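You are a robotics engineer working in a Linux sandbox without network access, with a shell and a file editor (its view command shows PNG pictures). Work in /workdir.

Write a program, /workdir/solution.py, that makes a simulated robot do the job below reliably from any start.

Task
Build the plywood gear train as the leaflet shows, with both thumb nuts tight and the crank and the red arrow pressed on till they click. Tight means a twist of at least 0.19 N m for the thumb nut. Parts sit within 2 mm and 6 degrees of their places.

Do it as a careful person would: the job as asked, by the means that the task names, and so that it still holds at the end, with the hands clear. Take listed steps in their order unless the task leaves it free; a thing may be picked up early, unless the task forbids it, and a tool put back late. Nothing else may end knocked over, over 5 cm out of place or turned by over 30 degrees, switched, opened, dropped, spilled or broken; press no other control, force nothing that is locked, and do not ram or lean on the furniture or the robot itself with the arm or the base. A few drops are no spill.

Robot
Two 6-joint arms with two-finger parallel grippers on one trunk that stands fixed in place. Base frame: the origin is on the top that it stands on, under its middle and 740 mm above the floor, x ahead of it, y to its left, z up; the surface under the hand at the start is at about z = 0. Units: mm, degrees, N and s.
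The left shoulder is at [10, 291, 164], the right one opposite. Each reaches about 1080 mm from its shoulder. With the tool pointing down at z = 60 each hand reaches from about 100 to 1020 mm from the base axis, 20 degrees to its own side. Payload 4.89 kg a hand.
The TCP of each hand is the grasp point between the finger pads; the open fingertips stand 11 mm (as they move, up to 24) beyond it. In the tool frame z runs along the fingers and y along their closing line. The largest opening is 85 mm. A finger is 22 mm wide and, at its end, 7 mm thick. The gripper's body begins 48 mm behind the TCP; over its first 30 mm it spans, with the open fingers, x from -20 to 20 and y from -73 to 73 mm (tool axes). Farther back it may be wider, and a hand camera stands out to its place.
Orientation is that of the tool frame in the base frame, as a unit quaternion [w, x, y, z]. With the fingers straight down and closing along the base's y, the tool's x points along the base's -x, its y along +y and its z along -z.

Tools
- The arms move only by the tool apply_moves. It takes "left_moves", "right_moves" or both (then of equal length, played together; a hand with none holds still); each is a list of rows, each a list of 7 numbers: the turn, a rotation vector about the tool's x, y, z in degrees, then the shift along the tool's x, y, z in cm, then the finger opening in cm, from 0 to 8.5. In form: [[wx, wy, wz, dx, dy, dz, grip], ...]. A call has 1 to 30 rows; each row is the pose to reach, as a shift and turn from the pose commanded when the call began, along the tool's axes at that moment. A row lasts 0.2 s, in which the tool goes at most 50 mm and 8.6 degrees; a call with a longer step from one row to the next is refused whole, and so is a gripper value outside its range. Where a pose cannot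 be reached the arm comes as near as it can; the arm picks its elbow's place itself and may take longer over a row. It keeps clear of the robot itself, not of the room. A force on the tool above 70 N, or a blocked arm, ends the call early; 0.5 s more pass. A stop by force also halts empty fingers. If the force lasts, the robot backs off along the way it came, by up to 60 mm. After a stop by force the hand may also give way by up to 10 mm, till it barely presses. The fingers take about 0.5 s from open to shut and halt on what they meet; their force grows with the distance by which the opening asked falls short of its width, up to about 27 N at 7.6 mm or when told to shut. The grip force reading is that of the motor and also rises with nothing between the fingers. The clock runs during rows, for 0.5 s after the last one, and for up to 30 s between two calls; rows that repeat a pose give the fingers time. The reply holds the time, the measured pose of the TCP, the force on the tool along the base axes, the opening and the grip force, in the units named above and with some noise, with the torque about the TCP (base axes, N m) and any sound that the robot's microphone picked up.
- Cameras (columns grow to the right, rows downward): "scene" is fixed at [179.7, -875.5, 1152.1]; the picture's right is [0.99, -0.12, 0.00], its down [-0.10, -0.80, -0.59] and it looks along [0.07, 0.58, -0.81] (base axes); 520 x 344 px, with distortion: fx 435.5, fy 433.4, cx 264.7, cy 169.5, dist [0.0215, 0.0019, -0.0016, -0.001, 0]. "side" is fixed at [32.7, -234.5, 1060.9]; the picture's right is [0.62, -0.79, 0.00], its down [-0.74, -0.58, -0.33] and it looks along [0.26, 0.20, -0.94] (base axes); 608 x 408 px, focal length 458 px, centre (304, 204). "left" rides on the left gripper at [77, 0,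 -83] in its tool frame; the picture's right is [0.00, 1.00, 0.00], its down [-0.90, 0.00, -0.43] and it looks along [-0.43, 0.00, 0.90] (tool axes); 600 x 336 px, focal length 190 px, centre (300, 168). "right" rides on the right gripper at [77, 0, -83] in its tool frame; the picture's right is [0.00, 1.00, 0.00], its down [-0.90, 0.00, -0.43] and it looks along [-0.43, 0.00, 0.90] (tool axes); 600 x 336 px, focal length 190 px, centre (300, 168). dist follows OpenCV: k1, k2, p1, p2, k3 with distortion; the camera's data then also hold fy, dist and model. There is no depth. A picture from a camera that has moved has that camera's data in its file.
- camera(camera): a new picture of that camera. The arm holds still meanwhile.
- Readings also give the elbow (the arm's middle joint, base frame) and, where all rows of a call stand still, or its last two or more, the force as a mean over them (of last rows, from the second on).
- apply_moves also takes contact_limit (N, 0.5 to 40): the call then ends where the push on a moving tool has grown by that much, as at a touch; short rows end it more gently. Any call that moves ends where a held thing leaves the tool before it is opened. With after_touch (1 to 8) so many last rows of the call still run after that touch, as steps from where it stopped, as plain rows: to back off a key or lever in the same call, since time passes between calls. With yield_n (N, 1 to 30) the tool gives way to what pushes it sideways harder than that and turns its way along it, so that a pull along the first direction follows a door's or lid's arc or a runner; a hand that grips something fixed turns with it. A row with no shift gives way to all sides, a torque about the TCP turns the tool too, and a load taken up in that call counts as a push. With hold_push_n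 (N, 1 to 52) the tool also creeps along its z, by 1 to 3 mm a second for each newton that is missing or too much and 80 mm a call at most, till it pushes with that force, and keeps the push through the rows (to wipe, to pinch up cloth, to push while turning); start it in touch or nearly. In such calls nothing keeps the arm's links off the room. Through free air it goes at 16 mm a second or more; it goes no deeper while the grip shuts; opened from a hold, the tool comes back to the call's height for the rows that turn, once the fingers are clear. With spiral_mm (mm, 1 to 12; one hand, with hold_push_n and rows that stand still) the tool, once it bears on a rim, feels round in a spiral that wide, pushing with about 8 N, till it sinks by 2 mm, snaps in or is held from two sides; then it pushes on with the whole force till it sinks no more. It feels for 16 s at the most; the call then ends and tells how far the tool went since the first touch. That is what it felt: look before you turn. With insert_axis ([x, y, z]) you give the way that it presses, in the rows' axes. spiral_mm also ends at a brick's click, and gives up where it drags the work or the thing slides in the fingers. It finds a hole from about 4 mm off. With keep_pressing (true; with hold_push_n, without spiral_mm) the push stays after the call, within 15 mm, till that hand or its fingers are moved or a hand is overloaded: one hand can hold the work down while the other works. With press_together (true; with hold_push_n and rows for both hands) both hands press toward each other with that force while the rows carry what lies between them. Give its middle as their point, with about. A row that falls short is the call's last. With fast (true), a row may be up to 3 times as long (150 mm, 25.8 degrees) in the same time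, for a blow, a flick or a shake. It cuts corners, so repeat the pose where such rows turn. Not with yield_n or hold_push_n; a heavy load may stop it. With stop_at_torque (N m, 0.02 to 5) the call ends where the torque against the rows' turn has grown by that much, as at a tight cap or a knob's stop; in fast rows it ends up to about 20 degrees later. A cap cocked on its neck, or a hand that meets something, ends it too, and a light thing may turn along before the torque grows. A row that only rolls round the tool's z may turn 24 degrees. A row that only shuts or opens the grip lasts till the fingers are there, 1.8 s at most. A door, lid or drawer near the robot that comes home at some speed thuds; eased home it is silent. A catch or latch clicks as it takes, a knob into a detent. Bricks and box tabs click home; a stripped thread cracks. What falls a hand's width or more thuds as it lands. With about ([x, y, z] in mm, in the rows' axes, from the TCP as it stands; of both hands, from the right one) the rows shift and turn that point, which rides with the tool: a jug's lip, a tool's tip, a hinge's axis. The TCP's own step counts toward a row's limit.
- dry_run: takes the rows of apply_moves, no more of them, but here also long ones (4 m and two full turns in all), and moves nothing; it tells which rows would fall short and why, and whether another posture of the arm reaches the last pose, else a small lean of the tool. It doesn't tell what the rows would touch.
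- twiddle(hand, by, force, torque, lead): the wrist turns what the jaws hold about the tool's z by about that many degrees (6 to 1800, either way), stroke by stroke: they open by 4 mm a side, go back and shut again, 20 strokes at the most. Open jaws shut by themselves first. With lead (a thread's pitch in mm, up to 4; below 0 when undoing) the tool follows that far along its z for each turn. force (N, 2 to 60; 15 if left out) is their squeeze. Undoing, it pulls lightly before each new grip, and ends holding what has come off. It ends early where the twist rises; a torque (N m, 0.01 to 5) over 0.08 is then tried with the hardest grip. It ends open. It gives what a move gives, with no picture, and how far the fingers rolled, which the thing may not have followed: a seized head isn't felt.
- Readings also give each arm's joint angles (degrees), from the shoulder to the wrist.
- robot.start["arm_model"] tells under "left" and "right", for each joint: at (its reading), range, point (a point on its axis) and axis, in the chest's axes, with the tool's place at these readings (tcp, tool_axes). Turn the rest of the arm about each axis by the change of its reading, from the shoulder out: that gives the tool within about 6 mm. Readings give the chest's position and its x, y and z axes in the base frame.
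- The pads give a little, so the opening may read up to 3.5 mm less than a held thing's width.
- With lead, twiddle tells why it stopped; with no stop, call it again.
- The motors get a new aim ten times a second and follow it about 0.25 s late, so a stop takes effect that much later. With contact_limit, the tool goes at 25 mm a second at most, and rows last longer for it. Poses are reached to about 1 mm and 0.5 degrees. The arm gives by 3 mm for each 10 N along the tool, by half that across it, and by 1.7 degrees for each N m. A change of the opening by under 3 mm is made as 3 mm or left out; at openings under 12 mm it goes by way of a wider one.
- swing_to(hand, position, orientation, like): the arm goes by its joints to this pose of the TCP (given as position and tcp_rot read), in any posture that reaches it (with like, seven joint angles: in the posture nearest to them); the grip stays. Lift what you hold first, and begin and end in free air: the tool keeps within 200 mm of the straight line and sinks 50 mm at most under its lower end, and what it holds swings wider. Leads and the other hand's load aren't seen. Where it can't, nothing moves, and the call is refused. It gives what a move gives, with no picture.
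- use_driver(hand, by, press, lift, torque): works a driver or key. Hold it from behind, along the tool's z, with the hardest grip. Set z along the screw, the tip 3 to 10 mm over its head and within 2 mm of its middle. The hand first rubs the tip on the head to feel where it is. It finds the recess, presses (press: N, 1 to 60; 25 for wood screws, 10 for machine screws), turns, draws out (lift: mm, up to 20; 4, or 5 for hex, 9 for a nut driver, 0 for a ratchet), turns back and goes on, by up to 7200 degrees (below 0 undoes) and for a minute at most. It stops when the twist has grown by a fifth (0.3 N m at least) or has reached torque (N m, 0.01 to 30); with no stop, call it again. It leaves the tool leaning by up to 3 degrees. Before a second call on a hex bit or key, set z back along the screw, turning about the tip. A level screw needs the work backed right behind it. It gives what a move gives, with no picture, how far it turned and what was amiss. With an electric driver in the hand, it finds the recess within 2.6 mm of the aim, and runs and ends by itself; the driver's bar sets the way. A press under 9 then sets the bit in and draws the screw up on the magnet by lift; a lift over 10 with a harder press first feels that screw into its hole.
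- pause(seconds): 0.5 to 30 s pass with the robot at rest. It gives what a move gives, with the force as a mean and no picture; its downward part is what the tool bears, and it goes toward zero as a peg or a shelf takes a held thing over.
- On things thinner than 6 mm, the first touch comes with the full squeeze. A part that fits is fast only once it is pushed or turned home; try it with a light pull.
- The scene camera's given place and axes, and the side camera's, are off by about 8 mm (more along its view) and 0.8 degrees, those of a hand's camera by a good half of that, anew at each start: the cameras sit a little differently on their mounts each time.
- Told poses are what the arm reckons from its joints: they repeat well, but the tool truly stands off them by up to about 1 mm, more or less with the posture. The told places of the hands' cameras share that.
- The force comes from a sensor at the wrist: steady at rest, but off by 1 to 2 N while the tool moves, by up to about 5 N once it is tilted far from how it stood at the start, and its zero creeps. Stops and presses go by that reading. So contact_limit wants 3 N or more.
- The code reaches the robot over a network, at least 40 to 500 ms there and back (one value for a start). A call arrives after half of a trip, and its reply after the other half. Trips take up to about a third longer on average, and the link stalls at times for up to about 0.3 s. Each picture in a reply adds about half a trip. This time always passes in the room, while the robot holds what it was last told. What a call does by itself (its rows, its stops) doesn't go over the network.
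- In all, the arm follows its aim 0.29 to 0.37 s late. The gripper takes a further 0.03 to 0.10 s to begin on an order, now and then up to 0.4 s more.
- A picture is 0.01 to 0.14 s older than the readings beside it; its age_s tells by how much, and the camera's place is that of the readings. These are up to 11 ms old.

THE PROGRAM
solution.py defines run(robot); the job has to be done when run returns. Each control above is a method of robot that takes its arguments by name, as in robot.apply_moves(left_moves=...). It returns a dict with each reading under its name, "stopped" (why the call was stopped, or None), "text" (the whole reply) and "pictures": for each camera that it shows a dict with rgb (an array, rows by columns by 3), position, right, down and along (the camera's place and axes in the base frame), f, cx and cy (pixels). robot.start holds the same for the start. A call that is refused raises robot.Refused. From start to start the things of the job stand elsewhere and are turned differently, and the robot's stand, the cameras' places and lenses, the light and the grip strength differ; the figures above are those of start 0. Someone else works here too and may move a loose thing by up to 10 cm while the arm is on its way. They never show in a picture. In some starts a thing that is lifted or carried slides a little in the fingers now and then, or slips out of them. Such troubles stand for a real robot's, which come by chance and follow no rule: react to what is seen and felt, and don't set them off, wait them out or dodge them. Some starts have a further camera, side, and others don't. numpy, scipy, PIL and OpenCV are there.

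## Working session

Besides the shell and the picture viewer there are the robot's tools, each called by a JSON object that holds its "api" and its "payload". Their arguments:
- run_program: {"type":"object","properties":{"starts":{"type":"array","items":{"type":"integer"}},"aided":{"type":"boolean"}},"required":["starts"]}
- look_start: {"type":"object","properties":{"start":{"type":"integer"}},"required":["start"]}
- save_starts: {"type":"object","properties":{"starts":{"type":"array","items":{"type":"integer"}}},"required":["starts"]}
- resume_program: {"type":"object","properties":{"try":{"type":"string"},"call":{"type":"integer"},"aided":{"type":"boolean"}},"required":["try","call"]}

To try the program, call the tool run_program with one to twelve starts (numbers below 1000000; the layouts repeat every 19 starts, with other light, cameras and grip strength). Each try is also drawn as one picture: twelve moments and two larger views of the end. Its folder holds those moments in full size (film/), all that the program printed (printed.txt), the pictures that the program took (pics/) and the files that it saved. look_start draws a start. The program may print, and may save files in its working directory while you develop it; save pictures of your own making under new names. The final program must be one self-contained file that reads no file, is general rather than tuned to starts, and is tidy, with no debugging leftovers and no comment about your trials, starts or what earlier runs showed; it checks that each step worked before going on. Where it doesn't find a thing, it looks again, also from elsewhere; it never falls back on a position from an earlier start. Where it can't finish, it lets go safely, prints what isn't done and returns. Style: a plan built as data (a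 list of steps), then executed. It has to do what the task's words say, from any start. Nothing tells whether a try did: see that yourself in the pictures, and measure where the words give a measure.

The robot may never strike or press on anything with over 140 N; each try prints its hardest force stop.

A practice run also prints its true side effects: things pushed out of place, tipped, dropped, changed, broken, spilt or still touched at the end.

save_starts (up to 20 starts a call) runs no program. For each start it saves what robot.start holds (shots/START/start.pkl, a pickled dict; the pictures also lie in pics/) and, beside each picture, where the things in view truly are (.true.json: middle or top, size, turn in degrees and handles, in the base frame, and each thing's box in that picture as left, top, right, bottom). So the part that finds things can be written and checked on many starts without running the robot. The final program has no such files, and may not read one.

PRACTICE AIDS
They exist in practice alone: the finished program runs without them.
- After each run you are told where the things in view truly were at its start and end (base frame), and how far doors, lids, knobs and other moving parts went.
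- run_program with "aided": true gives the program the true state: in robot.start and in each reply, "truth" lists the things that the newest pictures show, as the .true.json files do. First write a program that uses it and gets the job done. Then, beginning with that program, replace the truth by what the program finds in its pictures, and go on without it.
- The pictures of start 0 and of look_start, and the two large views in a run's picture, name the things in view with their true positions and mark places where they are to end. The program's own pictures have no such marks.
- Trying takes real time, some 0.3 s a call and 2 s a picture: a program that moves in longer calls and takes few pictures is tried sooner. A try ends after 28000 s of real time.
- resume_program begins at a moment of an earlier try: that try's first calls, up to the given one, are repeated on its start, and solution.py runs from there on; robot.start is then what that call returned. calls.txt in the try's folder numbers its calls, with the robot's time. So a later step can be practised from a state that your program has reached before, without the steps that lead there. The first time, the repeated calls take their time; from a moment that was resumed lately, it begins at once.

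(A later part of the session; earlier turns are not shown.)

{"api": "run_program", "payload": {"starts": [76,81,83,85,88,89,90,91,93], "aided": true}}

```text
start 76: the program ran to its end; ended at 1279 s after 546 calls; force stops 0; side effects: none; picture: runs/019_start76/film.png
truly, at the start (base frame, mm): gear train base middle [287.0, -39.0, 37.0], turned 170.0 degrees; drive pinion middle [475.0, 195.0, 34.0], turned 13.0 degrees; double gear middle [359.0, 255.0, 24.0], turned -25.0 degrees; double gear middle [391.0, 140.0, 24.0], turned 80.0 degrees; output gear middle [177.0, 340.0, 25.0], turned -135.0 degrees; short spacer middle [320.0, 415.0, 5.0], turned 49.0 degrees; tall spacer middle [295.0, 263.0, 25.0], turned -92.0 degrees; pillar sleeve middle [192.0, -252.0, 18.0], turned -161.0 degrees; pillar sleeve middle [319.0, -353.0, 34.0], turned 39.0 degrees; bridge plate middle [409.0, -360.0, 28.0], turned -83.0 degrees; thumb nut middle [204.0, -346.0, 6.0], turned -174.0 degrees; thumb nut middle [240.0, -482.0, 6.0], turned 131.0 degrees; crank middle [325.0, -403.0, 27.0], turned 46.0 degrees; arrow middle [248.0, -205.0, 6.0], turned 107.0 degrees; gear train leaflet middle [576.0, -71.0, 133.0], turned -88.0 degrees; bridge parts board middle [347.0, -367.0, 13.0], turned -83.0 degrees
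truly, at the end (base frame, mm): gear train base middle [286.0, -41.0, 37.0], turned 170.0 degrees; drive pinion middle [348.0, -52.0, 56.0], turned -11.0 degrees; double gear middle [265.0, -38.0, 39.0], turned -10.0 degrees; double gear middle [307.0, -45.0, 30.0], turned 170.0 degrees; output gear middle [223.0, -30.0, 65.0], turned -10.0 degrees; tall spacer middle [223.0, -30.0, 31.0], turned -168.0 degrees; pillar sleeve middle [396.0, -61.0, 38.0], turned -31.0 degrees; pillar sleeve middle [175.0, -22.0, 38.0], turned -169.0 degrees; bridge plate middle [285.0, -41.0, 59.0], turned -10.0 degrees; thumb nut middle [396.0, -61.0, 68.0], turned -46.0 degrees; thumb nut middle [175.0, -22.0, 68.0], turned -162.0 degrees; crank middle [351.0, -40.0, 91.0], turned 169.0 degrees; arrow middle [225.0, -19.0, 86.0], turned 171.0 degrees; bridge parts board middle [348.0, -367.0, 13.0], turned -83.0 degrees; gear parts board middle [340.0, 239.0, 8.0], turned -92.0 degrees
['step 12 '] [] ['The gear train is built.', 'END clock 1278.7 cpu 78 MB 346']

start 81: the program ran to its end; ended at 1464 s after 634 calls; force stops 0; side effects: none; picture: runs/019_start81/film.png
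truly, at the start (base frame, mm): gear train base middle [274.0, 168.0, 37.0], turned 178.0 degrees; drive pinion middle [412.0, 645.0, 11.0], turned 2.0 degrees; double gear middle [370.0, 404.0, 24.0], turned 135.0 degrees; double gear middle [197.0, 46.0, 8.0], turned -176.0 degrees; output gear middle [219.0, 280.0, 25.0], turned 0.0 degrees; short spacer middle [481.0, 464.0, 5.0], turned -89.0 degrees; tall spacer middle [282.0, 415.0, 25.0], turned 93.0 degrees; pillar sleeve middle [195.0, -55.0, 18.0], turned 145.0 degrees; pillar sleeve middle [315.0, -141.0, 34.0], turned -168.0 degrees; bridge plate middle [390.0, -181.0, 28.0], turned -92.0 degrees; thumb nut middle [291.0, 17.0, 6.0], turned -115.0 degrees; thumb nut middle [395.0, 32.0, 6.0], turned 175.0 degrees; crank middle [297.0, -214.0, 27.0], turned -62.0 degrees; arrow middle [250.0, -122.0, 22.0], turned 27.0 degrees; gear train leaflet middle [598.0, 115.0, 133.0], turned -90.0 degrees; bridge parts board middle [328.0, -179.0, 13.0], turned -92.0 degrees
truly, at the end (base frame, mm): gear train base middle [274.0, 168.0, 37.0], turned 177.0 degrees; drive pinion middle [338.0, 165.0, 56.0], turned 178.0 degrees; double gear middle [253.0, 169.0, 39.0], turned -3.0 degrees; double gear middle [295.0, 167.0, 30.0], turned 177.0 degrees; output gear middle [210.0, 172.0, 65.0], turned -3.0 degrees; short spacer middle [253.0, 169.0, 27.0], turned -172.0 degrees; pillar sleeve middle [162.0, 174.0, 38.0], turned -56.0 degrees; pillar sleeve middle [386.0, 163.0, 38.0], turned -176.0 degrees; bridge plate middle [274.0, 168.0, 59.0], turned -3.0 degrees; thumb nut middle [162.0, 174.0, 68.0], turned 9.0 degrees; thumb nut middle [386.0, 162.0, 68.0], turned 36.0 degrees; crank middle [338.0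, 177.0, 91.0], turned 177.0 degrees; arrow middle [211.0, 183.0, 86.0], turned 177.0 degrees; gear parts board middle [326.0, 453.0, 8.0], turned -89.0 degrees; bridge parts board middle [328.0, -179.0, 13.0], turned -92.0 degrees
['step 12 '] ['#287 the pillar sleeve slipped out of the fingers', '#347 there is no clear way to the pillar sleeve', '#361 there is no clear way to the pillar sleeve', '#375 there is no clear way to the pillar sleeve', '#389 there is no clear way to the pillar sleeve'] ['The gear train is built.', 'END clock 1463.5 cpu 65 MB 354']

start 83: the program ran to its end; ended at 1440 s after 626 calls; force stops 0; side effects: none; picture: runs/019_start83/film.png
truly, at the start (base frame, mm): gear train base middle [292.0, 3.0, 37.0], turned -84.0 degrees; drive pinion middle [187.0, 475.0, 34.0], turned -76.0 degrees; double gear middle [305.0, 341.0, 24.0], turned 14.0 degrees; double gear middle [172.0, -63.0, 8.0], turned 125.0 degrees; output gear middle [160.0, 363.0, 35.0], turned 28.0 degrees; short spacer middle [129.0, 297.0, 5.0], turned -76.0 degrees; tall spacer middle [243.0, 339.0, 25.0], turned 49.0 degrees; pillar sleeve middle [149.0, -298.0, 18.0], turned -29.0 degrees; pillar sleeve middle [288.0, -276.0, 34.0], turned 45.0 degrees; bridge plate middle [332.0, -305.0, 28.0], turned -90.0 degrees; thumb nut middle [391.0, -186.0, 6.0], turned 52.0 degrees; thumb nut middle [239.0, -430.0, 22.0], turned -173.0 degrees; crank middle [234.0, -320.0, 27.0], turned 179.0 degrees; arrow middle [149.0, -348.0, 6.0], turned -161.0 degrees; gear parts board middle [270.0, 290.0, 8.0], turned -90.0 degrees; gear train leaflet middle [561.0, -44.0, 133.0], turned -90.0 degrees
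truly, at the end (base frame, mm): gear train base middle [289.0, 2.0, 37.0], turned -85.0 degrees; drive pinion middle [283.0, 65.0, 56.0], turned -85.0 degrees; double gear middle [291.0, -19.0, 39.0], turned -123.0 degrees; double gear middle [287.0, 23.0, 30.0], turned 95.0 degrees; output gear middle [295.0, -62.0, 65.0], turned -85.0 degrees; short spacer middle [291.0, -19.0, 27.0], turned 77.0 degrees; tall spacer middle [295.0, -62.0, 31.0], turned 28.0 degrees; pillar sleeve middle [299.0, -110.0, 38.0], turned -152.0 degrees; pillar sleeve middle [278.0, 113.0, 38.0], turned -155.0 degrees; bridge plate middle [289.0, 2.0, 59.0], turned 95.0 degrees; thumb nut middle [278.0, 113.0, 68.0], turned 157.0 degrees; thumb nut middle [299.0, -110.0, 68.0], turned -126.0 degrees; crank middle [234.0, -320.0, 27.0], turned 179.0 degrees; arrow middle [149.0, -348.0, 6.0], turned -161.0 degrees; gear parts board middle [270.0, 290.0, 8.0], turned -90.0 degrees; bridge parts board middle [270.0, -305.0, 13.0], turned -90.0 degrees
['step 11 '] ['#109 the fingers did not close on the tall spacer as they shou', '#451 the fingers did not close on the arrow as they should', '#483 the fingers did not close on the arrow as they should', '#514 the fingers did not close on the arrow as they should', '#536 neither hand can take the arrow where it lies', '#558 neither hand can take the arrow where it lies', '#580 neither hand can take the arrow where it lies', '#602 neither hand can take the arrow where it lies', '#624 neither hand can take the arrow where it lies'] ['Stopped, because the arrow pressed on the output gear went w', 'END clock 1440.1 cpu 69 MB 353']

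start 85: the program ran to its end; ended at 1318 s after 536 calls; force stops 0; side effects: none; picture: runs/019_start85/film.png
truly, at the start (base frame, mm): gear train base middle [314.0, 50.0, 37.0], turned 76.0 degrees; drive pinion middle [277.0, 507.0, 34.0], turned -142.0 degrees; double gear middle [364.0, 350.0, 24.0], turned -77.0 degrees; double gear middle [174.0, 185.0, 8.0], turned -52.0 degrees; output gear middle [197.0, 415.0, 33.0], turned -161.0 degrees; short spacer middle [394.0, 280.0, 21.0], turned 55.0 degrees; tall spacer middle [300.0, 371.0, 25.0], turned 155.0 degrees; pillar sleeve middle [442.0, -191.0, 18.0], turned -38.0 degrees; pillar sleeve middle [322.0, -203.0, 34.0], turned -90.0 degrees; bridge plate middle [382.0, -255.0, 28.0], turned -90.0 degrees; thumb nut middle [261.0, -424.0, 6.0], turned 79.0 degrees; thumb nut middle [198.0, -206.0, 6.0], turned 91.0 degrees; crank middle [290.0, -291.0, 27.0], turned -60.0 degrees; arrow middle [172.0, -90.0, 6.0], turned 88.0 degrees; gear train leaflet middle [608.0, 17.0, 133.0], turned -90.0 degrees; gear parts board middle [320.0, 340.0, 8.0], turned -90.0 degrees
truly, at the end (base frame, mm): gear train base middle [312.0, 49.0, 37.0], turned 76.0 degrees; drive pinion middle [297.0, -13.0, 56.0], turned -104.0 degrees; double gear middle [318.0, 70.0, 39.0], turned 76.0 degrees; double gear middle [307.0, 29.0, 30.0], turned 76.0 degrees; output gear middle [328.0, 111.0, 65.0], turned -104.0 degrees; short spacer middle [318.0, 70.0, 27.0], turned -125.0 degrees; tall spacer middle [328.0, 111.0, 31.0], turned -178.0 degrees; pillar sleeve middle [339.0, 158.0, 38.0], turned 52.0 degrees; pillar sleeve middle [285.0, -59.0, 38.0], turned 54.0 degrees; bridge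 plate middle [313.0, 49.0, 59.0], turned -104.0 degrees; thumb nut middle [339.0, 158.0, 68.0], turned -47.0 degrees; thumb nut middle [286.0, -59.0, 68.0], turned 83.0 degrees; crank middle [309.0, -15.0, 91.0], turned 76.0 degrees; arrow middle [338.0, 109.0, 86.0], turned 76.0 degrees; gear parts board middle [320.0, 340.0, 8.0], turned -90.0 degrees; bridge parts board middle [320.0, -255.0, 13.0], turned -90.0 degrees
['step 12 '] [] ['The gear train is built.', 'END clock 1317.5 cpu 66 MB 348']

start 88: the program ran to its end; ended at 1240 s after 529 calls; force stops 0; side effects: none; picture: runs/019_start88/film.png
truly, at the start (base frame, mm): gear train base middle [321.0, -31.0, 37.0], turned -154.0 degrees; drive pinion middle [382.0, 398.0, 34.0], turned -96.0 degrees; double gear middle [354.0, 194.0, 24.0], turned -6.0 degrees; double gear middle [232.0, 387.0, 17.0], turned -113.0 degrees; output gear middle [258.0, 170.0, 41.0], turned -78.0 degrees; short spacer middle [404.0, 270.0, 5.0], turned 23.0 degrees; tall spacer middle [298.0, 275.0, 25.0], turned 8.0 degrees; pillar sleeve middle [431.0, -357.0, 18.0], turned 148.0 degrees; pillar sleeve middle [334.0, -377.0, 34.0], turned 76.0 degrees; bridge plate middle [374.0, -380.0, 28.0], turned -92.0 degrees; thumb nut middle [211.0, -426.0, 12.0], turned 62.0 degrees; thumb nut middle [220.0, -185.0, 6.0], turned -50.0 degrees; crank middle [277.0, -365.0, 27.0], turned 18.0 degrees; arrow middle [440.0, -204.0, 6.0], turned 118.0 degrees; gear train leaflet middle [602.0, -36.0, 133.0], turned -85.0 degrees; bridge parts board middle [312.0, -378.0, 13.0], turned -92.0 degrees
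truly, at the end (base frame, mm): gear train base middle [319.0, -32.0, 37.0], turned -153.0 degrees; drive pinion middle [376.0, -3.0, 56.0], turned -154.0 degrees; double gear middle [338.0, -23.0, 30.0], turned 27.0 degrees; double gear middle [300.0, -42.0, 39.0], turned -154.0 degrees; output gear middle [262.0, -61.0, 65.0], turned 26.0 degrees; short spacer middle [300.0, -42.0, 27.0], turned 50.0 degrees; tall spacer middle [262.0, -60.0, 31.0], turned 18.0 degrees; pillar sleeve middle [420.0, 18.0, 38.0], turned 17.0 degrees; pillar sleeve middle [219.0, -82.0, 38.0], turned -114.0 degrees; bridge plate middle [320.0, -32.0, 59.0], turned -153.0 degrees; thumb nut middle [219.0, -82.0, 68.0], turned -99.0 degrees; thumb nut middle [420.0, 18.0, 68.0], turned -49.0 degrees; crank middle [371.0, 7.0, 91.0], turned -154.0 degrees; arrow middle [257.0, -51.0, 86.0], turned -154.0 degrees; bridge parts board middle [312.0, -378.0, 13.0], turned -92.0 degrees; gear parts board middle [302.0, 247.0, 8.0], turned -85.0 degrees
['step 12 '] [] ['The gear train is built.', 'END clock 1239.8 cpu 57 MB 345']

start 89: the program ran to its end; ended at 1475 s after 586 calls; force stops 0; side effects: none; picture: runs/019_start89/film.png
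truly, at the start (base frame, mm): gear train base middle [320.0, 95.0, 37.0], turned -90.0 degrees; drive pinion middle [438.0, 544.0, 34.0], turned -117.0 degrees; double gear middle [364.0, 400.0, 24.0], turned -77.0 degrees; double gear middle [351.0, 558.0, 8.0], turned 98.0 degrees; output gear middle [210.0, 215.0, 25.0], turned -138.0 degrees; short spacer middle [397.0, 297.0, 21.0], turned 27.0 degrees; tall spacer middle [275.0, 387.0, 25.0], turned -88.0 degrees; pillar sleeve middle [250.0, -189.0, 34.0], turned 131.0 degrees; pillar sleeve middle [309.0, -146.0, 34.0], turned -87.0 degrees; bridge plate middle [372.0, -194.0, 28.0], turned -87.0 degrees; thumb nut middle [283.0, -390.0, 6.0], turned -24.0 degrees; thumb nut middle [183.0, -160.0, 6.0], turned -156.0 degrees; crank middle [282.0, -236.0, 27.0], turned -57.0 degrees; arrow middle [414.0, -10.0, 6.0], turned -80.0 degrees; gear train leaflet middle [581.0, 140.0, 133.0], turned -89.0 degrees; gear parts board middle [320.0, 390.0, 8.0], turned -90.0 degrees
truly, at the end (base frame, mm): gear train base middle [317.0, 94.0, 37.0], turned -90.0 degrees; drive pinion middle [317.0, 157.0, 56.0], turned 89.0 degrees; double gear middle [317.0, 115.0, 30.0], turned -90.0 degrees; double gear middle [317.0, 72.0, 39.0], turned 90.0 degrees; output gear middle [316.0, 30.0, 65.0], turned -90.0 degrees; short spacer middle [317.0, 72.0, 27.0], turned 1.0 degrees; tall spacer middle [316.0, 30.0, 31.0], turned -112.0 degrees; pillar sleeve middle [316.0, -18.0, 38.0], turned -22.0 degrees; pillar sleeve middle [317.0, 205.0, 38.0], turned -160.0 degrees; bridge plate middle [317.0, 94.0, 59.0], turned -90.0 degrees; thumb nut middle [316.0, -18.0, 68.0], turned -145.0 degrees; thumb nut middle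 [317.0, 206.0, 68.0], turned -90.0 degrees; crank middle [305.0, 158.0, 91.0], turned -91.0 degrees; arrow middle [305.0, 30.0, 86.0], turned -91.0 degrees; gear parts board middle [320.0, 390.0, 8.0], turned -90.0 degrees; bridge parts board middle [310.0, -198.0, 13.0], turned -87.0 degrees
['step 12 '] [] ['The gear train is built.', 'END clock 1475.0 cpu 79 MB 353']

start 90: the program ran to its end; ended at 1542 s after 666 calls; force stops 0; side effects: none; picture: runs/019_start90/film.png
truly, at the start (base frame, mm): gear train base middle [281.0, -86.0, 37.0], turned -7.0 degrees; drive pinion middle [478.0, 236.0, 34.0], turned 170.0 degrees; double gear middle [308.0, 198.0, 24.0], turned 85.0 degrees; double gear middle [186.0, 55.0, 8.0], turned 53.0 degrees; output gear middle [153.0, 323.0, 25.0], turned 159.0 degrees; short spacer middle [222.0, 242.0, 21.0], turned 112.0 degrees; tall spacer middle [272.0, 286.0, 25.0], turned -161.0 degrees; pillar sleeve middle [448.0, -435.0, 18.0], turned -55.0 degrees; pillar sleeve middle [325.0, -316.0, 34.0], turned 6.0 degrees; bridge plate middle [368.0, -323.0, 28.0], turned -92.0 degrees; thumb nut middle [445.0, -267.0, 6.0], turned -138.0 degrees; thumb nut middle [190.0, -242.0, 6.0], turned 148.0 degrees; crank middle [274.0, -355.0, 27.0], turned -62.0 degrees; arrow middle [243.0, -441.0, 22.0], turned 103.0 degrees; gear train leaflet middle [601.0, -94.0, 133.0], turned -91.0 degrees; gear parts board middle [308.0, 259.0, 8.0], turned -73.0 degrees
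truly, at the end (base frame, mm): gear train base middle [280.0, -89.0, 37.0], turned -7.0 degrees; drive pinion middle [216.0, -81.0, 56.0], turned 174.0 degrees; double gear middle [301.0, -91.0, 39.0], turned -7.0 degrees; double gear middle [259.0, -87.0, 30.0], turned -7.0 degrees; output gear middle [343.0, -96.0, 65.0], turned -7.0 degrees; tall spacer middle [343.0, -96.0, 31.0], turned 106.0 degrees; pillar sleeve middle [391.0, -102.0, 38.0], turned 63.0 degrees; pillar sleeve middle [169.0, -76.0, 38.0], turned 107.0 degrees; bridge plate middle [280.0, -89.0, 59.0], turned 173.0 degrees; thumb nut middle [169.0, -76.0, 68.0], turned -101.0 degrees; thumb nut middle [391.0, -102.0, 68.0], turned 91.0 degrees; crank middle [215.0, -93.0, 91.0], turned -6.0 degrees; arrow middle [342.0, -107.0, 86.0], turned -7.0 degrees; gear parts board middle [308.0, 259.0, 8.0], turned -73.0 degrees; bridge parts board middle [306.0, -320.0, 13.0], turned -92.0 degrees
['step 12 '] ['#107 the fingers did not close on the tall spacer as they shou', '#431 the thumb nut slipped out of the fingers'] ['The gear train is built.', 'END clock 1542.4 cpu 95 MB 356']

start 91: the program ran to its end; ended at 1484 s after 568 calls; force stops 0; side effects: none; picture: runs/019_start91/film.png
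truly, at the start (base frame, mm): gear train base middle [311.0, 139.0, 37.0], turned -97.0 degrees; drive pinion middle [155.0, 544.0, 11.0], turned -88.0 degrees; double gear middle [364.0, 450.0, 24.0], turned -77.0 degrees; double gear middle [180.0, 290.0, 8.0], turned 85.0 degrees; output gear middle [305.0, 349.0, 41.0], turned 33.0 degrees; short spacer middle [357.0, 583.0, 5.0], turned -24.0 degrees; tall spacer middle [297.0, 467.0, 25.0], turned -124.0 degrees; pillar sleeve middle [452.0, -228.0, 18.0], turned -74.0 degrees; pillar sleeve middle [318.0, -108.0, 34.0], turned -92.0 degrees; bridge plate middle [377.0, -162.0, 28.0], turned -92.0 degrees; thumb nut middle [318.0, -67.0, 22.0], turned 167.0 degrees; thumb nut middle [215.0, -165.0, 11.0], turned 112.0 degrees; crank middle [318.0, -204.0, 27.0], turned -58.0 degrees; arrow middle [432.0, -100.0, 6.0], turned 46.0 degrees; gear train leaflet middle [603.0, 127.0, 133.0], turned -94.0 degrees; bridge parts board middle [315.0, -160.0, 13.0], turned -92.0 degrees
truly, at the end (base frame, mm): gear train base middle [307.0, 139.0, 37.0], turned -96.0 degrees; drive pinion middle [314.0, 203.0, 56.0], turned -95.0 degrees; double gear middle [305.0, 118.0, 39.0], turned -99.0 degrees; double gear middle [309.0, 161.0, 30.0], turned 84.0 degrees; output gear middle [300.0, 76.0, 65.0], turned -95.0 degrees; tall spacer middle [300.0, 76.0, 31.0], turned -74.0 degrees; pillar sleeve middle [295.0, 28.0, 38.0], turned 18.0 degrees; pillar sleeve middle [319.0, 251.0, 38.0], turned 79.0 degrees; bridge plate middle [307.0, 139.0, 59.0], turned -96.0 degrees; thumb nut middle [319.0, 251.0, 68.0], turned 38.0 degrees; thumb nut middle [295.0, 28.0, 68.0], turned -49.0 degrees; crank middle [302.0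, 204.0, 91.0], turned -95.0 degrees; arrow middle [289.0, 77.0, 86.0], turned -95.0 degrees; gear parts board middle [320.0, 440.0, 8.0], turned -90.0 degrees; bridge parts board middle [314.0, -160.0, 13.0], turned -92.0 degrees
['step 12 '] [] ['The gear train is built.', 'END clock 1483.7 cpu 61 MB 343']

start 93: the program ran to its end; ended at 1667 s after 626 calls; force stops 0; side effects: none; picture: runs/019_start93/film.png
truly, at the start (base frame, mm): gear train base middle [322.0, -9.0, 37.0], turned -99.0 degrees; drive pinion middle [465.0, 244.0, 34.0], turned 26.0 degrees; double gear middle [364.0, 300.0, 24.0], turned -77.0 degrees; double gear middle [201.0, 301.0, 15.0], turned -75.0 degrees; output gear middle [407.0, 176.0, 41.0], turned 2.0 degrees; short spacer middle [242.0, 458.0, 5.0], turned 131.0 degrees; tall spacer middle [274.0, 312.0, 25.0], turned -90.0 degrees; pillar sleeve middle [421.0, -155.0, 18.0], turned -84.0 degrees; pillar sleeve middle [324.0, -284.0, 34.0], turned -147.0 degrees; bridge plate middle [408.0, -311.0, 28.0], turned -82.0 degrees; thumb nut middle [339.0, -430.0, 22.0], turned 1.0 degrees; thumb nut middle [230.0, -343.0, 6.0], turned -37.0 degrees; crank middle [322.0, -360.0, 27.0], turned -52.0 degrees; arrow middle [193.0, -392.0, 6.0], turned 27.0 degrees; gear train leaflet middle [595.0, -20.0, 133.0], turned -96.0 degrees; bridge parts board middle [347.0, -320.0, 13.0], turned -82.0 degrees
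truly, at the end (base frame, mm): gear train base middle [319.0, -9.0, 37.0], turned -99.0 degrees; drive pinion middle [329.0, 54.0, 56.0], turned 80.0 degrees; double gear middle [323.0, 12.0, 30.0], turned -97.0 degrees; double gear middle [316.0, -30.0, 39.0], turned -62.0 degrees; output gear middle [309.0, -72.0, 65.0], turned 79.0 degrees; tall spacer middle [309.0, -72.0, 31.0], turned -1.0 degrees; pillar sleeve middle [337.0, 101.0, 38.0], turned -48.0 degrees; pillar sleeve middle [301.0, -119.0, 38.0], turned -34.0 degrees; bridge plate middle [319.0, -9.0, 59.0], turned 81.0 degrees; thumb nut middle [301.0, -120.0, 68.0], turned -128.0 degrees; thumb nut middle [337.0, 101.0, 68.0], turned 88.0 degrees; crank middle [318.0, 56.0, 91.0], turned -100.0 degrees; arrow middle [298.0, -70.0, 86.0], turned -100.0 degrees; gear parts board middle [326.0, 289.0, 8.0], turned -90.0 degrees; bridge parts board middle [347.0, -320.0, 13.0], turned -82.0 degrees
['step 12 '] ['#193 the fingers did not close on the double gear as they shou', '#377 the robot refused a move: row 1 steps farther than a row '] ['The gear train is built.', 'END clock 1667.1 cpu 73 MB 349']
```

```bash
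cd /workdir; awk '/=== step 11/,/END/' runs/019_start83/log.txt | cut -c1-400 | head -90
```

```text
=== step 11 the arrow pressed on the output gear call 431 clock 1122.6
  #432 1124s  r3  p[309.7 -31.  133. ]  w38.5 
  #435 1128s  r10  p[270.  -36.9 133. ]  w38.5 
  #438 1132s  r6  p[259.8 -58.5 132.4]  w38.5 
 base sup 0.63 d [-0.15 -0.39] -0.11 err[-0.5 -0.8 -0. ] yaw -85 tilt 0
 shaft 440 output gear c[294.   -62.42  65.52] yaw -84.8 tilt 0.2 ~err[-1.  -0.4  0.5] yaw -85 tilt 0
   sups   [0.34, 0.19, 0.15, 0.15, 0.21, 0.2, 0.18, 0.14, 0.19]
  #441 1138s  r14  p[ 152.1 -280.6  103.6]  w38.5 
 spot 443 0.89 arrow c[ 148.37 -347.61    6.  ] yaw -161.3 tilt 0.0 ~err[-0.6  0.4 -0. ] yaw -161 tilt 0
 move right interim lean 40/40 worth 0.24 width 22 open 38 daring 3 goal [ 432.22 -337.22    0.  ] tilt 0
  #444 1141s  r1  p[ 152.2 -280.6  103.5]  w38.5 
  #445 1148s  r30  p[ 174.9 -326.6  213.1]  w38.5 
  #446 1150s  r4  p[ 177.2 -330.1  113.2]  w38.5 
  #449 1156s  r29 contact=6.0 p[ 164.7 -343.8   59.1] F[-0.8  0.8 -0.5] T[-0.06  0.01  0.08] w38.5 right hand out of reach, approached as far as the arm can: row 20 (row 20: the arm would meet the robot's body; short by 4.0 mm and 0.0 degrees)
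   felt False miss [ 7.8  9.  30.5] 
  #450 1157s  r1  p[ 164.7 -343.8   59.1]  w38.5 
  #451 1158s  r3  p[ 177.3 -331.   113.3]  w38.5 
TROUBLE #451 the fingers did not close on the arrow as they should
the arrow pressed on the output gear: the fingers did not close on the arrow as they should
  #452 1160s  r4  p[ 177.2 -330.5  203.1]  w38.5 
  #453 1167s  r30  p[ 235.9 -178.2  185.8]  w38.5 
  #454 1172s  r20  p[260.9 -70.  133.4]  w38.5 
  #457 1180s  r30  p[279.1 -92.  172.8]  w38.5 
  #458 1183s  r12  p[288.8 -97.2 133.7]  w38.5 
  #461 1188s  r10  p[324.8 -80.5 132.9]  w38.5 
 base sup 0.62 d [0.73 0.72] -0.01 err[ 0.3 -0.  -0. ] yaw -85 tilt 0
 shaft 463 output gear c[294.72 -61.7   65.52] yaw -84.9 tilt 0.2 ~err[-0.3  0.3  0.5] yaw -85 tilt 0
   sups   [0.33, 0.21, 0.18, 0.17, 0.19, 0.21, 0.19, 0.17, 0.18]
  #464 1192s  r10  p[ 215.6 -343.6  103.7]  w38.5 
 spot 466 0.86 arrow c[ 148.59 -347.56    6.  ] yaw -161.5 tilt 0.0 ~err[-0.4  0.4 -0. ] yaw -161 tilt 0
  #467 1196s  r4  p[ 202.  -312.5   72.2]  w38.5 
  #470 1199s  r6  p[ 167.3 -286.6   72.5]  w38.5 
  #473 1202s  r2  p[ 156.7 -284.5   72.4]  w38.5 
 spot 475 0.86 arrow c[ 148.5  -347.49    6.  ] yaw -161.3 tilt 0.0 ~err[-0.5  0.5 -0. ] yaw -161 tilt 0
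 round 4 arrow c[ 148.5  -347.49    6.  ] yaw -161.3 tilt 0.0 ~err[-0.5  0.5 -0. ] yaw -161 tilt 0
   sups walk_round [0.63] 
 move right interim lean 40/40 worth 0.10 width 22 open 38 daring 0 goal [ 430.47 -339.5     0.  ] tilt 0
  #476 1205s  r1  p[ 156.8 -284.5   72.5]  w38.5 
  #477 1212s  r30  p[ 176.3 -329.2  208.8]  w38.5 
  #478 1214s  r8  p[ 181.  -338.8  114.4]  w38.5 
  #481 1221s  r29 contact=6.0 p[ 162.7 -350.6   53.3] F[-0.3  0.9  0. ] T[-0.06  0.06  0.08] w38.5 right hand out of reach, approached as far as the arm can: row 23 (row 23: the arm would meet the robot's body; short by 6.0 mm and 0.0 degrees)
   felt False miss [ 7.1  5.1 23.6] 
  #482 1222s  r1  p[ 162.7 -350.6   53.3]  w38.5 
  #483 1224s  r3  p[ 180.6 -338.7  114.6]  w38.5 
TROUBLE #483 the fingers did not close on the arrow as they should
the arrow pressed on the output gear: the fingers did not close on the arrow as they should
  #484 1225s  r4  p[ 180.3 -339.2  204.1]  w38.5 
  #485 1232s  r30  p[ 239.8 -179.7  183.5]  w38.5 
  #486 1237s  r20  p[260.6 -60.3 133.5]  w38.5 
  #489 1245s  r30  p[273.4 -87.  173.3]  w38.5 
  #490 1249s  r12  p[281.  -94.2 133.4]  w38.5 
  #493 1253s  r10  p[320.1 -86.1 133.4]  w38.5 
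 base sup 0.59 d [ 0.12 -0.07] 0.01 err[ 0.4 -0.1 -0. ] yaw -85 tilt 0
 shaft 495 output gear c[294.85 -61.77  65.52] yaw -84.8 tilt 0.2 ~err[-0.1  0.2  0.5] yaw -85 tilt 0
   sups   [0.38, 0.23, 0.18, 0.18, 0.24, 0.23, 0.19, 0.17, 0.21]
  #496 1258s  r12  p[ 211.8 -324.9  103.3]  w38.5 
 spot 498 0.83 arrow c[ 148.44 -347.66    6.  ] yaw -161.7 tilt 0.0 ~err[-0.6  0.3 -0. ] yaw -161 tilt 0
  #499 1261s  r5  p[ 190.1 -298.7   71.9]  w38.5 
  #502 1264s  r2  p[ 181.4 -292.4   72.3]  w38.5 
  #505 1267s  r2  p[ 171.2 -288.1   72. ]  w38.5 
 spot 507 0.84 arrow c[ 148.47 -347.54    6.  ] yaw -161.5 tilt 0.0 ~err[-0.5  0.5 -0. ] yaw -161 tilt 0
 round 4 arrow c[ 148.47 -347.54    6.  ] yaw -161.5 tilt 0.0 ~err[-0.5  0.5 -0. ] yaw -161 tilt 0
   sups walk_round [0.62] 
 move right interim lean 40/40 worth 0.24 width 22 open 38 daring 12 goal [ 432.22 -337.22    0.  ] tilt 0
  #508 1271s  r1  p[ 171.3 -288.    72. ]  w38.5 
  #509 1272s  r4  p[ 176.9 -329.5  113. ]  w38.5 
  #512 1279s  r29 contact=6.0 p[ 164.2 -343.8   60.2] F[-0.5  1.2  0.1] T[-0.07  0.02  0.1 ] w38.5 right hand out of reach, approached as far as the arm can: row 20 (row 20: the arm would meet the robot's body; short by 5.0 mm and 0.0 degrees)
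   felt False miss [ 7.5  8.8 31.6] 
  #513 1280s  r1  p[ 164.2 -343.8   60.2]  w38.5 
  #514 1281s  r3  p[ 177.3 -329.2  113.8]  w38.5 
TROUBLE #514 the fingers did not close on the arrow as they should
the arrow pressed on the output gear: the fingers did not close on the arrow as they should
  #515 1283s  r4  p[ 177.3 -329.7  203.4]  w38.5 
  #516 1286s  r9  p[321.7 -39.1 132.1]  w38.5 
  #519 1290s  r10  p[283.5 -29.8 132.8]  w38.5 
  #522 1294s  r9  p[260.9 -62.3 132.9]  w38.5 
 base sup 0.65 d [-0.71 -0.6 ] -0.01 err[-0.3 -0.7 -0. ] yaw -85 tilt 0
 shaft 524 output gear c[294.14 -62.37  65.52] yaw -84.9 tilt 0.2 ~err[-0.9 -0.4  0.5] yaw -85 tilt 0
   sups   [0.34, 0.2, 0.17, 0.19, 0.22, 0.22, 0.18, 0.18, 0.22]
  #525 1301s  r18  p[ 178.2 -287.5  103.6]  w38.5 
 spot 527 0.85 arrow c[ 148.41 -347.56    6.  ] yaw -161.5 tilt 0.0 ~err[-0.6  0.4 -0. ] yaw -161 tilt 0
  #528 1303s  r1  p[ 177.3 -290.2   72.2]  w38.5 
  #531 1306s  r2  p[ 166.8 -286.3   72.1]  w38.5 
  #534 1309s  r2  p[ 155.7 -283.9   71.8]  w38.5 
 spot 536 0.87 arrow c[ 148.53 -347.51    6.  ] yaw -161.4 tilt 0.0 ~err[-0.5  0.5 -0. ] yaw -161 tilt 0
 round 4 arrow c[ 148.53 -347.51    6.  ] yaw -161.4 tilt 0.0 ~err[-0.5  0.5 -0. ] yaw -161 tilt 0
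   sups walk_round [0.64] 
TROUBLE #536 neither hand can take the arrow where it lies
the arrow pressed on the output gear: neither hand can take the arrow where it lies
  #537 1314s  r4  p[ 155.9 -284.1  162.4]  w38.5 
```

```bash
cd /workdir && grep -n -B14 -A6 'TROUBLE #109' runs/019_start83/log.txt | cut -c1-300; echo ------; grep -n -B12 -A8 'TROUBLE #107' runs/019_start90/log.txt | cut -c1-300; echo -----; grep -n -B10 -A8 'TROUBLE #193\|TROUBLE #377' runs/019_start93/log.txt | cut -c1-300
```

```text
76-   sups find_on_pin [0.7, 0.7, 0.69, 0.68, 0.66, 0.57, 0.16, 0.12, 0.13] 
77-  #98 202s  l4  p[293.5 -15.3 139.7]  w29.5 
78- done None local [-0.07 -0.16  1.57] spin 0.5 short spacer c[293.81 -18.65  27.87] yaw 50.2 tilt 180.0 ~err[ 0.8 -0.7  0.9] yaw 92 tilt 0
79-=== step 1 the tall spacer on the fourth axle call 98 clock 202.3
80-  #99 205s  l11  p[252.9 362.8 143.6]  w29.5 
81- spot 101 0.89 tall spacer c[243.22 339.64  25.  ] yaw -168.1 tilt 0.0 ~err[ 0.2  0.6 -0. ] yaw 49 tilt 0
82- move left direct lean 10/10 worth 1.78 width 20 open 36 daring 0 goal [298.21 -61.09  21.8 ] tilt 0
83-  #102 209s  l1  p[252.6 363.  143.4]  w35.6 
84-  #103 211s  l9  p[250.6 331.  133.4]  w35.6 
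85-  #106 220s  l29 contact=6.0 p[246.2 337.5  44.1]  w35.6 
86-   felt False miss [ 0.5  0.4 -0.1] 
87-  #107 221s  l1  p[246.2 337.5  44.1]  w0.0 
88-  #108 222s  l1  p[246.2 337.5  44.1]  w36.0 
89-  #109 224s  l4  p[250.8 331.2 133.6]  w36.0 
90:TROUBLE #109 the fingers did not close on the tall spacer as they should
91-the tall spacer on the fourth axle: the fingers did not close on the tall spacer as they should
92-  #110 226s  l4  p[250.7 330.9 223.8]  w36.0 
93-  #111 229s  l12  p[261.2 358.1 143. ]  w36.0 
94- spot 113 0.96 tall spacer c[213.03 296.98  25.  ] yaw -168.8 tilt 0.0 ~err[ 0.  1. -0.] yaw 49 tilt 0
95-  #114 232s  l4  p[199.2 287.4 144.8]  w36.0 
96- spot 116 0.78 tall spacer c[213.27 296.84  25.  ] yaw -168.8 tilt 0.0 ~err[ 0.3  0.8 -0. ] yaw 49 tilt 0
------
75- done None local [-0.07 -0.01  0.53] spin 0.1 short spacer c[301.79 -88.54  26.83] yaw -96.4 tilt 0.0 ~err[-0.2  0.5 -0.2] yaw 153 tilt 0
76-=== step 1 the tall spacer on the fourth axle call 96 clock 179.2
77-  #97 182s  l10  p[302.8 281.5 125.9]  w29.6 
78- spot 99 0.94 tall spacer c[271.75 286.38  25.  ] yaw -105.3 tilt 180.0 ~err[-0.3  0.4  0. ] yaw -161 tilt 0
79- move left direct lean 0/0 worth 1.98 width 20 open 36 daring 0 goal [344.19 -93.37  39.8 ] tilt 180
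80-  #100 185s  l1  p[302.9 281.2 126.2]  w36.9 
81-  #101 189s  l15  p[273.1 286.5 132.3]  w36.9 
82-  #104 197s  l29 contact=6.0 p[273.1 286.9  43.1]  w36.9 
83-   felt False miss [1.1 0.6 0.1] 
84-  #105 198s  l1  p[273.  286.9  43.1]  w0.0 
85-  #106 199s  l1  p[273.  286.9  43.1]  w35.9 
86-  #107 201s  l4  p[271.6 285.7 132.8]  w35.9 
87:TROUBLE #107 the fingers did not close on the tall spacer as they should
88-the tall spacer on the fourth axle: the fingers did not close on the tall spacer as they should
89-  #108 202s  l4  p[271.7 285.7 222.9]  w35.9 
90-  #109 204s  l3  p[266.3 315.6 126. ]  w35.9 
91- spot 111 0.80 tall spacer c[274.81 342.8   25.  ] yaw -115.8 tilt 180.0 ~err[ 0.8 -0.2 -0. ] yaw -161 tilt 0
92-  #112 207s  l3  p[278.9 337.3 130.2]  w35.9 
93- spot 114 0.77 tall spacer c[274.72 342.91  25.  ] yaw -115.8 tilt 180.0 ~err[ 0.7 -0.1  0. ] yaw -161 tilt 0
94-  #115 210s  l2  p[266.8 379.3  67. ]  w35.9 
95-  #118 214s  l10  p[238.2 348.   66.4]  w35.9 
-----
172- round 4 double gear c[201.59 301.1   16.04] yaw -113.0 tilt 16.3 ~err[0.6 0.1 1. ] yaw -75 tilt 16
173-   sups walk_round [0.54] 
174- move left interim lean 21/30 worth 1.50 width 34 open 50 daring 0 goal [350. 285.  16.] tilt 0
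175-  #186 396s  l1  p[186.4 323.4  61.2]  w50.0 
176-  #187 402s  l25  p[201.3 285.2 128.5]  w50.0 
177-  #190 410s  l29 contact=6.0 p[195.6 299.7  41.2]  w50.0 
178-   felt False miss [-0.  -0.3  0.7] 
179-  #191 412s  l1  p[196.  299.2  40.9] F[-1.   0.4  1.8] T[-0.14 -0.15 -0.03] w0.0 stopped in row 1 (left hand): the held thing left the tool; the commanded pose is now the measured one
180-  #192 414s  l1  p[196.  299.2  41.1]  w50.4 
181-  #193 416s  l4  p[200.3 284.7 129.2]  w50.4 
182:TROUBLE #193 the fingers did not close on the double gear as they should
183-the double gear on the third axle: the fingers did not close on the double gear as they should
184-  #194 417s  l4  p[200.9 284.3 218.9]  w50.4 
185-  #195 419s  l3  p[215.3 286.9 132.2]  w50.4 
186- spot 197 0.66 double gear c[204.38 311.22  17.73] yaw -94.1 tilt 5.3 ~err[-1.6  1.2  9.7] yaw -74 tilt 0
187-  #198 428s  l28  p[197.  336.5  63. ]  w50.4 
188-  #201 432s  l6  p[182.6 326.8  63.6]  w50.4 
189-  #204 436s  l3  p[188.6 333.4  62.6]  w50.4 
190- spot 206 0.37 double gear c[203.44 311.32   7.5 ] yaw -99.0 tilt 0.0 ~err[-2.6  1.3 -0.5] yaw -74 tilt 0
--
372-  #367 801s  r15  p[ 208.6 -136.3  107.2]  w41.2 
373-  #370 810s  r29 contact=6.0 p[ 213.7 -180.3   28.5]  w41.2 
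374-   felt False miss [-0.7 -0.2 -0.1] 
375-  #371 811s  r1  p[ 213.7 -180.2   28.6]  w25.6 
376-   sups seize [0.47, 0.38] 
377-  #372 813s  r4  p[ 208.1 -136.1  107.2]  w25.6 
378-  #373 817s  r17  p[ 308.9 -224.8  133.5]  w25.6 
379- load 375 sup 0.45 d [1.9 0.  0.8] [ 0.  10.1 -0. ] thumb nut c[ 318.64 -224.59  112.6 ] yaw -0.0 tilt 25.1 ~err[-1.4  0.4 -3.4] yaw 161 tilt 164
380-  #376 824s  r30 contact=4 p[ 307.9 -225.2   91.3] F[-0.5  0.   1.4] T[ 0.03  0.04 -0.03] w25.6 right hand out of reach, approached as far as the arm can: row 16 (row 16: the arm would meet the robot's body; short by 4.0 mm and 0.0 degrees)
381-  #377 apply_moves REFUSED row 1 steps farther than a row can; nothing moved
382:TROUBLE #377 the robot refused a move: row 1 steps farther than a row can; nothing moved
383-the thumb nut tight on the first post: the robot refused a move: row 1 steps farther than a row can; nothing moved
384-  #378 826s  r4  p[ 307.3 -225.6  180.9]  w25.6 
385-  #379 830s  r16  p[ 213.5 -181.3  120. ]  w25.2 
386- load 381 sup 0.38 d [-1.3 -0.  -2. ] [  0.7 -12.7  -0.9] thumb nut c[ 217.47 -193.62  103.15] yaw 47.7 tilt 76.3 ~err[ 0.5 -1.6  1.2] yaw -163 tilt 99
387-  #382 839s  r30 contact=4 p[ 214.7 -180.7   30.1]  w25.2 
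388-  #383 840s  r2 contact=4 p[ 214.9 -180.7   28.2] F[0.7 3.2 0.2] T[-0.17  0.01 -0.09] w25.2 stopped in row 2 (right hand): the force on the tool changed by as much as was asked; the commanded pose now lies on the row's line, as far along as the tool got
389-   felt True miss [-0.2 -0.5  4.2] h 8.2
390-  #384 842s  r1  p[ 214.9 -180.7   28.1]  w35.1 
```

```bash
cd /workdir && ls dev; grep -l dry_run dev/*.py; grep -rh -m3 "would fall short\|would be reached\|all rows" runs/00*/printed.txt runs/00*/log.txt 2>/dev/null | cut -c1-700 | head -12; grep -l dry_run runs/*/calls.txt | head
```

```text
build.py
c1.py
c2.py
c3.py
c4.py
c5.py
c6.py
c7.py
c8.py
c9.py
colours.pkl
crops.py
d1.py
data.py
e1.py
e2.py
e3.py
e30.py
e4.py
ed.py
ex_base.py
f1.py
fake.py
g1.py
k1.py
k2.py
leaf.py
log.sh
m1.py
m2.py
m3.py
m4.py
mk.py
mounts.pkl
n1.py
p1.py
poses.pkl
q1.py
q10.py
q2.py
q3.py
q4.py
q5.py
q6.py
q7.py
q8.py
q9.py
r1.py
rv.py
s1.py
s2.py
s3.py
s4.py
shape0.py
spy.py
t1.py
t2.py
t3.py
t4.py
t5.py
truths.py
u1.py
u2.py
u3.py
u4.py
u5.py
up.py
x_drop.py
x_torque.py
dev/t1.py
{'stopped': None, 'text': "right hand would fall short: row 2 (row 2: the arm would meet the robot's body; short by 303.0 mm and 0.0 degrees; no clear posture reaches the last pose from here)", 'right hand would fall short': "row 2 (row 2: the arm would meet the robot's body; short by 303.0 mm and 0.0 degrees; no clear posture reaches the last pose from here)", 'truth': [{'name': 'gear train base', 'centre': [287.0, -39.0, 37.0], 'size': [266.0, 90.0, 74.0], 'yaw': 170.0, 'tilt': 0, 'foot_top_z': [0.0, 74.0]}, {'name': 'drive pinion', 'centre': [475.0, 195.0, 34.0], 'size': [35.0, 34.0, 69.0], 'yaw': 13.0, 'tilt': 0, 'foot_top_z': [0.0, 69.0]}, {'name': 'double gear', 'centre': [359.0, 255.0
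runs/003_start0/calls.txt
runs/006_start0/calls.txt
runs/006_start7/calls.txt
runs/013_start23/calls.txt
runs/013_start29/calls.txt
runs/013_start37/calls.txt
runs/016_start26/calls.txt
```

```bash
cd /workdir && grep -n -B12 -A3 'TROUBLE #347' runs/019_start81/log.txt | cut -c1-260; grep -n ' move \|TROUBLE' runs/019_start81/log.txt | sed -n 8,20p | cut -c1-200; grep -h "robot's body\|out of reach" runs/01[5-9]_*/log.txt | cut -c1-250 | head -40
```

```text
344- base sup 0.37 d [-0.43 -0.95] -0.56 err[ 0.5 -0.3 -0. ] yaw 178 tilt 0
345- onpin 340 -0.2 pillar sleeve c[386.26 162.58  37.81] yaw -92.1 tilt 179.9 ~err[ 0.3 -0.4 -0.2] yaw -175 tilt 0
346-   sups find_on_pin [0.54, 0.54, 0.34, 0.31, 0.29, 0.3, 0.25, 0.19, 0.19] 
347-  #341 641s  r4  p[386.7 163.  146.5]  w27.5 
348- done None local [ 0.02 -0.26 -0.19] spin 0.2 pillar sleeve c[386.26 162.58  37.81] yaw -92.1 tilt 179.9 ~err[ 0.3 -0.4 -0.2] yaw -175 tilt 0
349-=== step 7 the pillar sleeve on the second post call 341 clock 641.2
350-  #342 648s  r30  p[ 314.6 -163.9  157.4]  w27.5 
351-  #343 653s  r21  p[ 274.3 -346.2  135.7]  w27.5 
352- spot 345 0.75 pillar sleeve c[ 306.15 -345.42   18.  ] yaw 75.0 tilt 180.0 ~err[ 1.1 -0.4  0. ] yaw -7 tilt 0
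353- move left direct lean 20/20 worth 2.06 width 18 open 34 daring 0 goal [162.64 171.1   56.  ] tilt 180
354-  #346 660s  r24  p[ 329.8 -500.   259.4]  w27.5 
355-  #347 661s  l1  p[330.5 499.3 260.7]  w34.3 
356:TROUBLE #347 there is no clear way to the pillar sleeve
357-the pillar sleeve on the second post: there is no clear way to the pillar sleeve
358-  #348 664s  r7  p[ 336.  -354.   135.3]  w27.5 
359- spot 350 0.82 pillar sleeve c[ 305.59 -345.39   18.  ] yaw 75.0 tilt 180.0 ~err[ 0.6 -0.4  0. ] yaw -7 tilt 0
283: move right direct lean 0/0 worth 2.29 width 18 open 34 daring 0 goal [386.07 164.15  20.  ] tilt 0
292:TROUBLE #287 the pillar sleeve slipped out of the fingers
306: move right interim lean 30/60 worth 0.29 width 18 open 34 daring 0 goal [ 305. -345.   36.] tilt 180
322: move right direct lean 0/0 worth 2.31 width 18 open 34 daring 0 goal [386.07 164.15  56.  ] tilt 180
353: move left direct lean 20/20 worth 2.06 width 18 open 34 daring 0 goal [162.64 171.1   56.  ] tilt 180
356:TROUBLE #347 there is no clear way to the pillar sleeve
366: move left direct lean 20/20 worth 2.06 width 18 open 34 daring 0 goal [162.64 171.1   56.  ] tilt 180
369:TROUBLE #361 there is no clear way to the pillar sleeve
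379: move left direct lean 20/20 worth 2.06 width 18 open 34 daring 0 goal [162.64 171.1   56.  ] tilt 180
382:TROUBLE #375 there is no clear way to the pillar sleeve
392: move left direct lean 20/20 worth 2.06 width 18 open 34 daring 0 goal [162.64 171.1   56.  ] tilt 180
395:TROUBLE #389 there is no clear way to the pillar sleeve
405: move left direct lean 20/20 worth 2.06 width 18 open 34 daring 0 goal [162.64 171.1   56.  ] tilt 180
  #120 277s  l30 contact=4 p[281.4 416.9  49.5] F[-0.3  0.   0.3] T[ 0.01 -0.04  0.01] w18.4 left hand out of reach, approached as far as the arm can: row 30 (row 30: the arm would meet the robot's body; short by 4.0 mm and 0.0 degrees)
  #186 392s  l18  p[229.1 282.6  58.3] F[-0.2 -0.6  0. ] T[ 0.11 -0.04  0.02] w43.9 left hand out of reach, approached as far as the arm can: row 3 (row 3: the arm would meet the robot's body; short by 3.0 mm and 6.0 degrees)
  #187 393s  l16  p[229.2 282.5  58.3] F[-0.2 -0.4  0. ] T[ 0.08 -0.04  0.02] w43.9 left hand out of reach, approached as far as the arm can: row 1 (row 1: the arm would meet the robot's body; short by 4.0 mm and 7.0 degrees)
  #188 394s  l19  p[229.2 282.5  58.3] F[-0.3 -0.6 -0.1] T[ 0.1  -0.06  0.02] w43.9 left hand out of reach, approached as far as the arm can: row 1 (row 1: the arm would meet the robot's body; short by 3.0 mm and 8.0 degrees)
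  #192 401s  l29  p[217.5 275.8  58.2] F[-0.3 -0.9  0.1] T[ 0.16 -0.05  0.03] w43.9 left hand out of reach, approached as far as the arm can: row 6 (row 6: the arm would meet the robot's body; short by 3.0 mm and 8.0 degrees)
  #449 1156s  r29 contact=6.0 p[ 164.7 -343.8   59.1] F[-0.8  0.8 -0.5] T[-0.06  0.01  0.08] w38.5 right hand out of reach, approached as far as the arm can: row 20 (row 20: the arm would meet the robot's body; short by 4.0 mm and 0.0 degrees)
  #481 1221s  r29 contact=6.0 p[ 162.7 -350.6   53.3] F[-0.3  0.9  0. ] T[-0.06  0.06  0.08] w38.5 right hand out of reach, approached as far as the arm can: row 23 (row 23: the arm would meet the robot's body; short by 6.0 mm and 0.0 degrees)
  #512 1279s  r29 contact=6.0 p[ 164.2 -343.8   60.2] F[-0.5  1.2  0.1] T[-0.07  0.02  0.1 ] w38.5 right hand out of reach, approached as far as the arm can: row 20 (row 20: the arm would meet the robot's body; short by 5.0 mm and 0.0 degrees)
  #376 824s  r30 contact=4 p[ 307.9 -225.2   91.3] F[-0.5  0.   1.4] T[ 0.03  0.04 -0.03] w25.6 right hand out of reach, approached as far as the arm can: row 16 (row 16: the arm would meet the robot's body; short by 4.0 mm and 0.0 degrees)
```

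```bash
cd /workdir && cat dev/k1.py | head -60; echo ......; cat dev/k2.py | head -70; ls runs/013_start23 runs/016_start26; grep -c dry_run runs/01[36]_*/calls.txt
```

```text
import sys,pickle,re
for f in('a_geometry','b_shapes','c_arm'): exec(open(f'/workdir/src/{f}.py').read())
st=pickle.load(open('shots/0/start.pkl','rb'))
A={h:Arm(h,st) for h in('left','right')}
S=pickle.load(open('runs/004_start10/shots.pkl','rb'))
for s in S[::6]:
    p,R=s['tcp']; T=shift(p); T[:3,:3]=R; a=A[s['cam']]
    j,ok,b=a.posture(T[None]); print(s['cam'],(j[0]-np.delete(s['joints'],2)).round(1),ok,np.abs(a.poses_at(a.wrist_coordinates(T[None]))[0]-T).max().round(5),b.shape)
print(pointing_down((0,0,0),180).round(2),pointing_down((0,0,0),0,30).round(2))
for k in(BASE,SHORT_SPACER,PINION,OUTPUT_GEAR,DOUBLE_GEAR,BRIDGE,CRANK,ARROW,LEAFLET): print(k.name,len(k.shape.edges),len(k.shape.walls),len(k.hull),k.middle.round(1),k.radius.round(1))
a=A['left']; other=A['right'].balls()
for R in(110,130,150,175,200,225,250,275):
    out=[]
    for lean in(0,10,20,30,40,50):
        n=0
        for az in range(-90,90,10):
          for cs in(0,180):
            T=pointing_down((60+R,420,25),az+cs,-lean if cs==0 else lean); n+=a.reaches(T[None],34,other,[])[0]
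        out.append(int(n))
    print(R,out)
......
exec(open('/workdir/dev/data.py').read())
import re,collections
np.set_printoptions(precision=1,suppress=True,linewidth=200)
st=pickle.load(open('/workdir/shots/0/start.pkl','rb')); A={n:Arm(n,st) for n in('left','right')}
D=[];C=collections.Counter()
for r in glob.glob('/workdir/runs/013*/dry.pkl'):
    for name,far,nearp,op,t in pickle.load(open(r,'rb'))[0]:
        m=re.search(r'short: row 7 \(row 7: (.*?); short by ([\d.]+) mm and ([\d.]+)',t)
        C[m.group(1) if m else t[:40]]+=1
        if m and float(m.group(3))<1:
            p=shift(unit(far[:3,3]-nearp[:3,3])*float(m.group(2)))@nearp
            if name=='left': M=np.diag([1,-1,1,1.]); p=M@p@M
            D.append((p,op,m.group(1),name))
a=A['right']
B=[d for d in D if 'body' in d[2]]; P=np.array([d[0] for d in B]); OP=np.array([d[1] for d in B])
J,ok,L=a.posture(P)
def skeleton(a,poses):
    co=a.wrist_coordinates(poses); sw,ahead,across=a._plane(co[:,:3]); J=a.posture(poses)[0]; lift=np.radians(J[:,1:2]); sl=np.radians(co[:,3:4])
    link=ahead*np.sin(sl)+Z*np.cos(sl); wrist=co[:,:3]; end=wrist-100*link-134*across; elbow=a.root+425*(ahead*np.sin(lift)+Z*np.cos(lift)); root=a.root+0*end
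    return dict(root=root,foot=root*(1,1,0),sh=root+134*across,el=elbow+134*across,el0=elbow,end=end,w2=end+134*across,wrist=wrist,tcp=poses[:,:3,3],flange=wrist+100*poses[:,:3,2],cam=(poses@np.array([77,0,-83,1.]))[:,:3],across=across,ahead=ahead)
def segd(p,a,b):
    t=(((p-a)*(b-a)).sum(1)/((b-a)**2).sum(1)).clip(0,1); return np.linalg.norm(p-a-t[:,None]*(b-a),axis=1)
def scatter(x,y,c=None,w=420,h=320,lab=''):
    im=np.full((h,w,3),255,'u1'); x0,x1,y0,y1=x.min(),x.max(),y.min(),y.max()
    for i in range(len(x)):
        col=(0,0,0) if c is None else tuple(int(v) for v in cv2.applyColorMap(np.uint8([[255*(c[i]-c.min())/(np.ptp(c)+1e-9)]]),cv2.COLORMAP_JET)[0,0])
        cv2.circle(im,(int(10+(x[i]-x0)/(x1-x0)*(w-20)),int(h-10-(y[i]-y0)/(y1-y0)*(h-30))),1,col,-1)
    cv2.putText(im,'%s x%.0f..%.0f y%.0f..%.0f'%(lab,x0,x1,y0,y1),(4,12),0,.42,(0,0,0),1); return im
runs/013_start23:
calls.txt
dry.pkl
film
film.png
pics
printed.txt
solution.py

runs/016_start26:
calls.txt
dry.pkl
film
film.png
pics
printed.txt
solution.py
runs/013_start23/calls.txt:700
runs/013_start29/calls.txt:700
runs/013_start37/calls.txt:700
runs/016_start26/calls.txt:260
```

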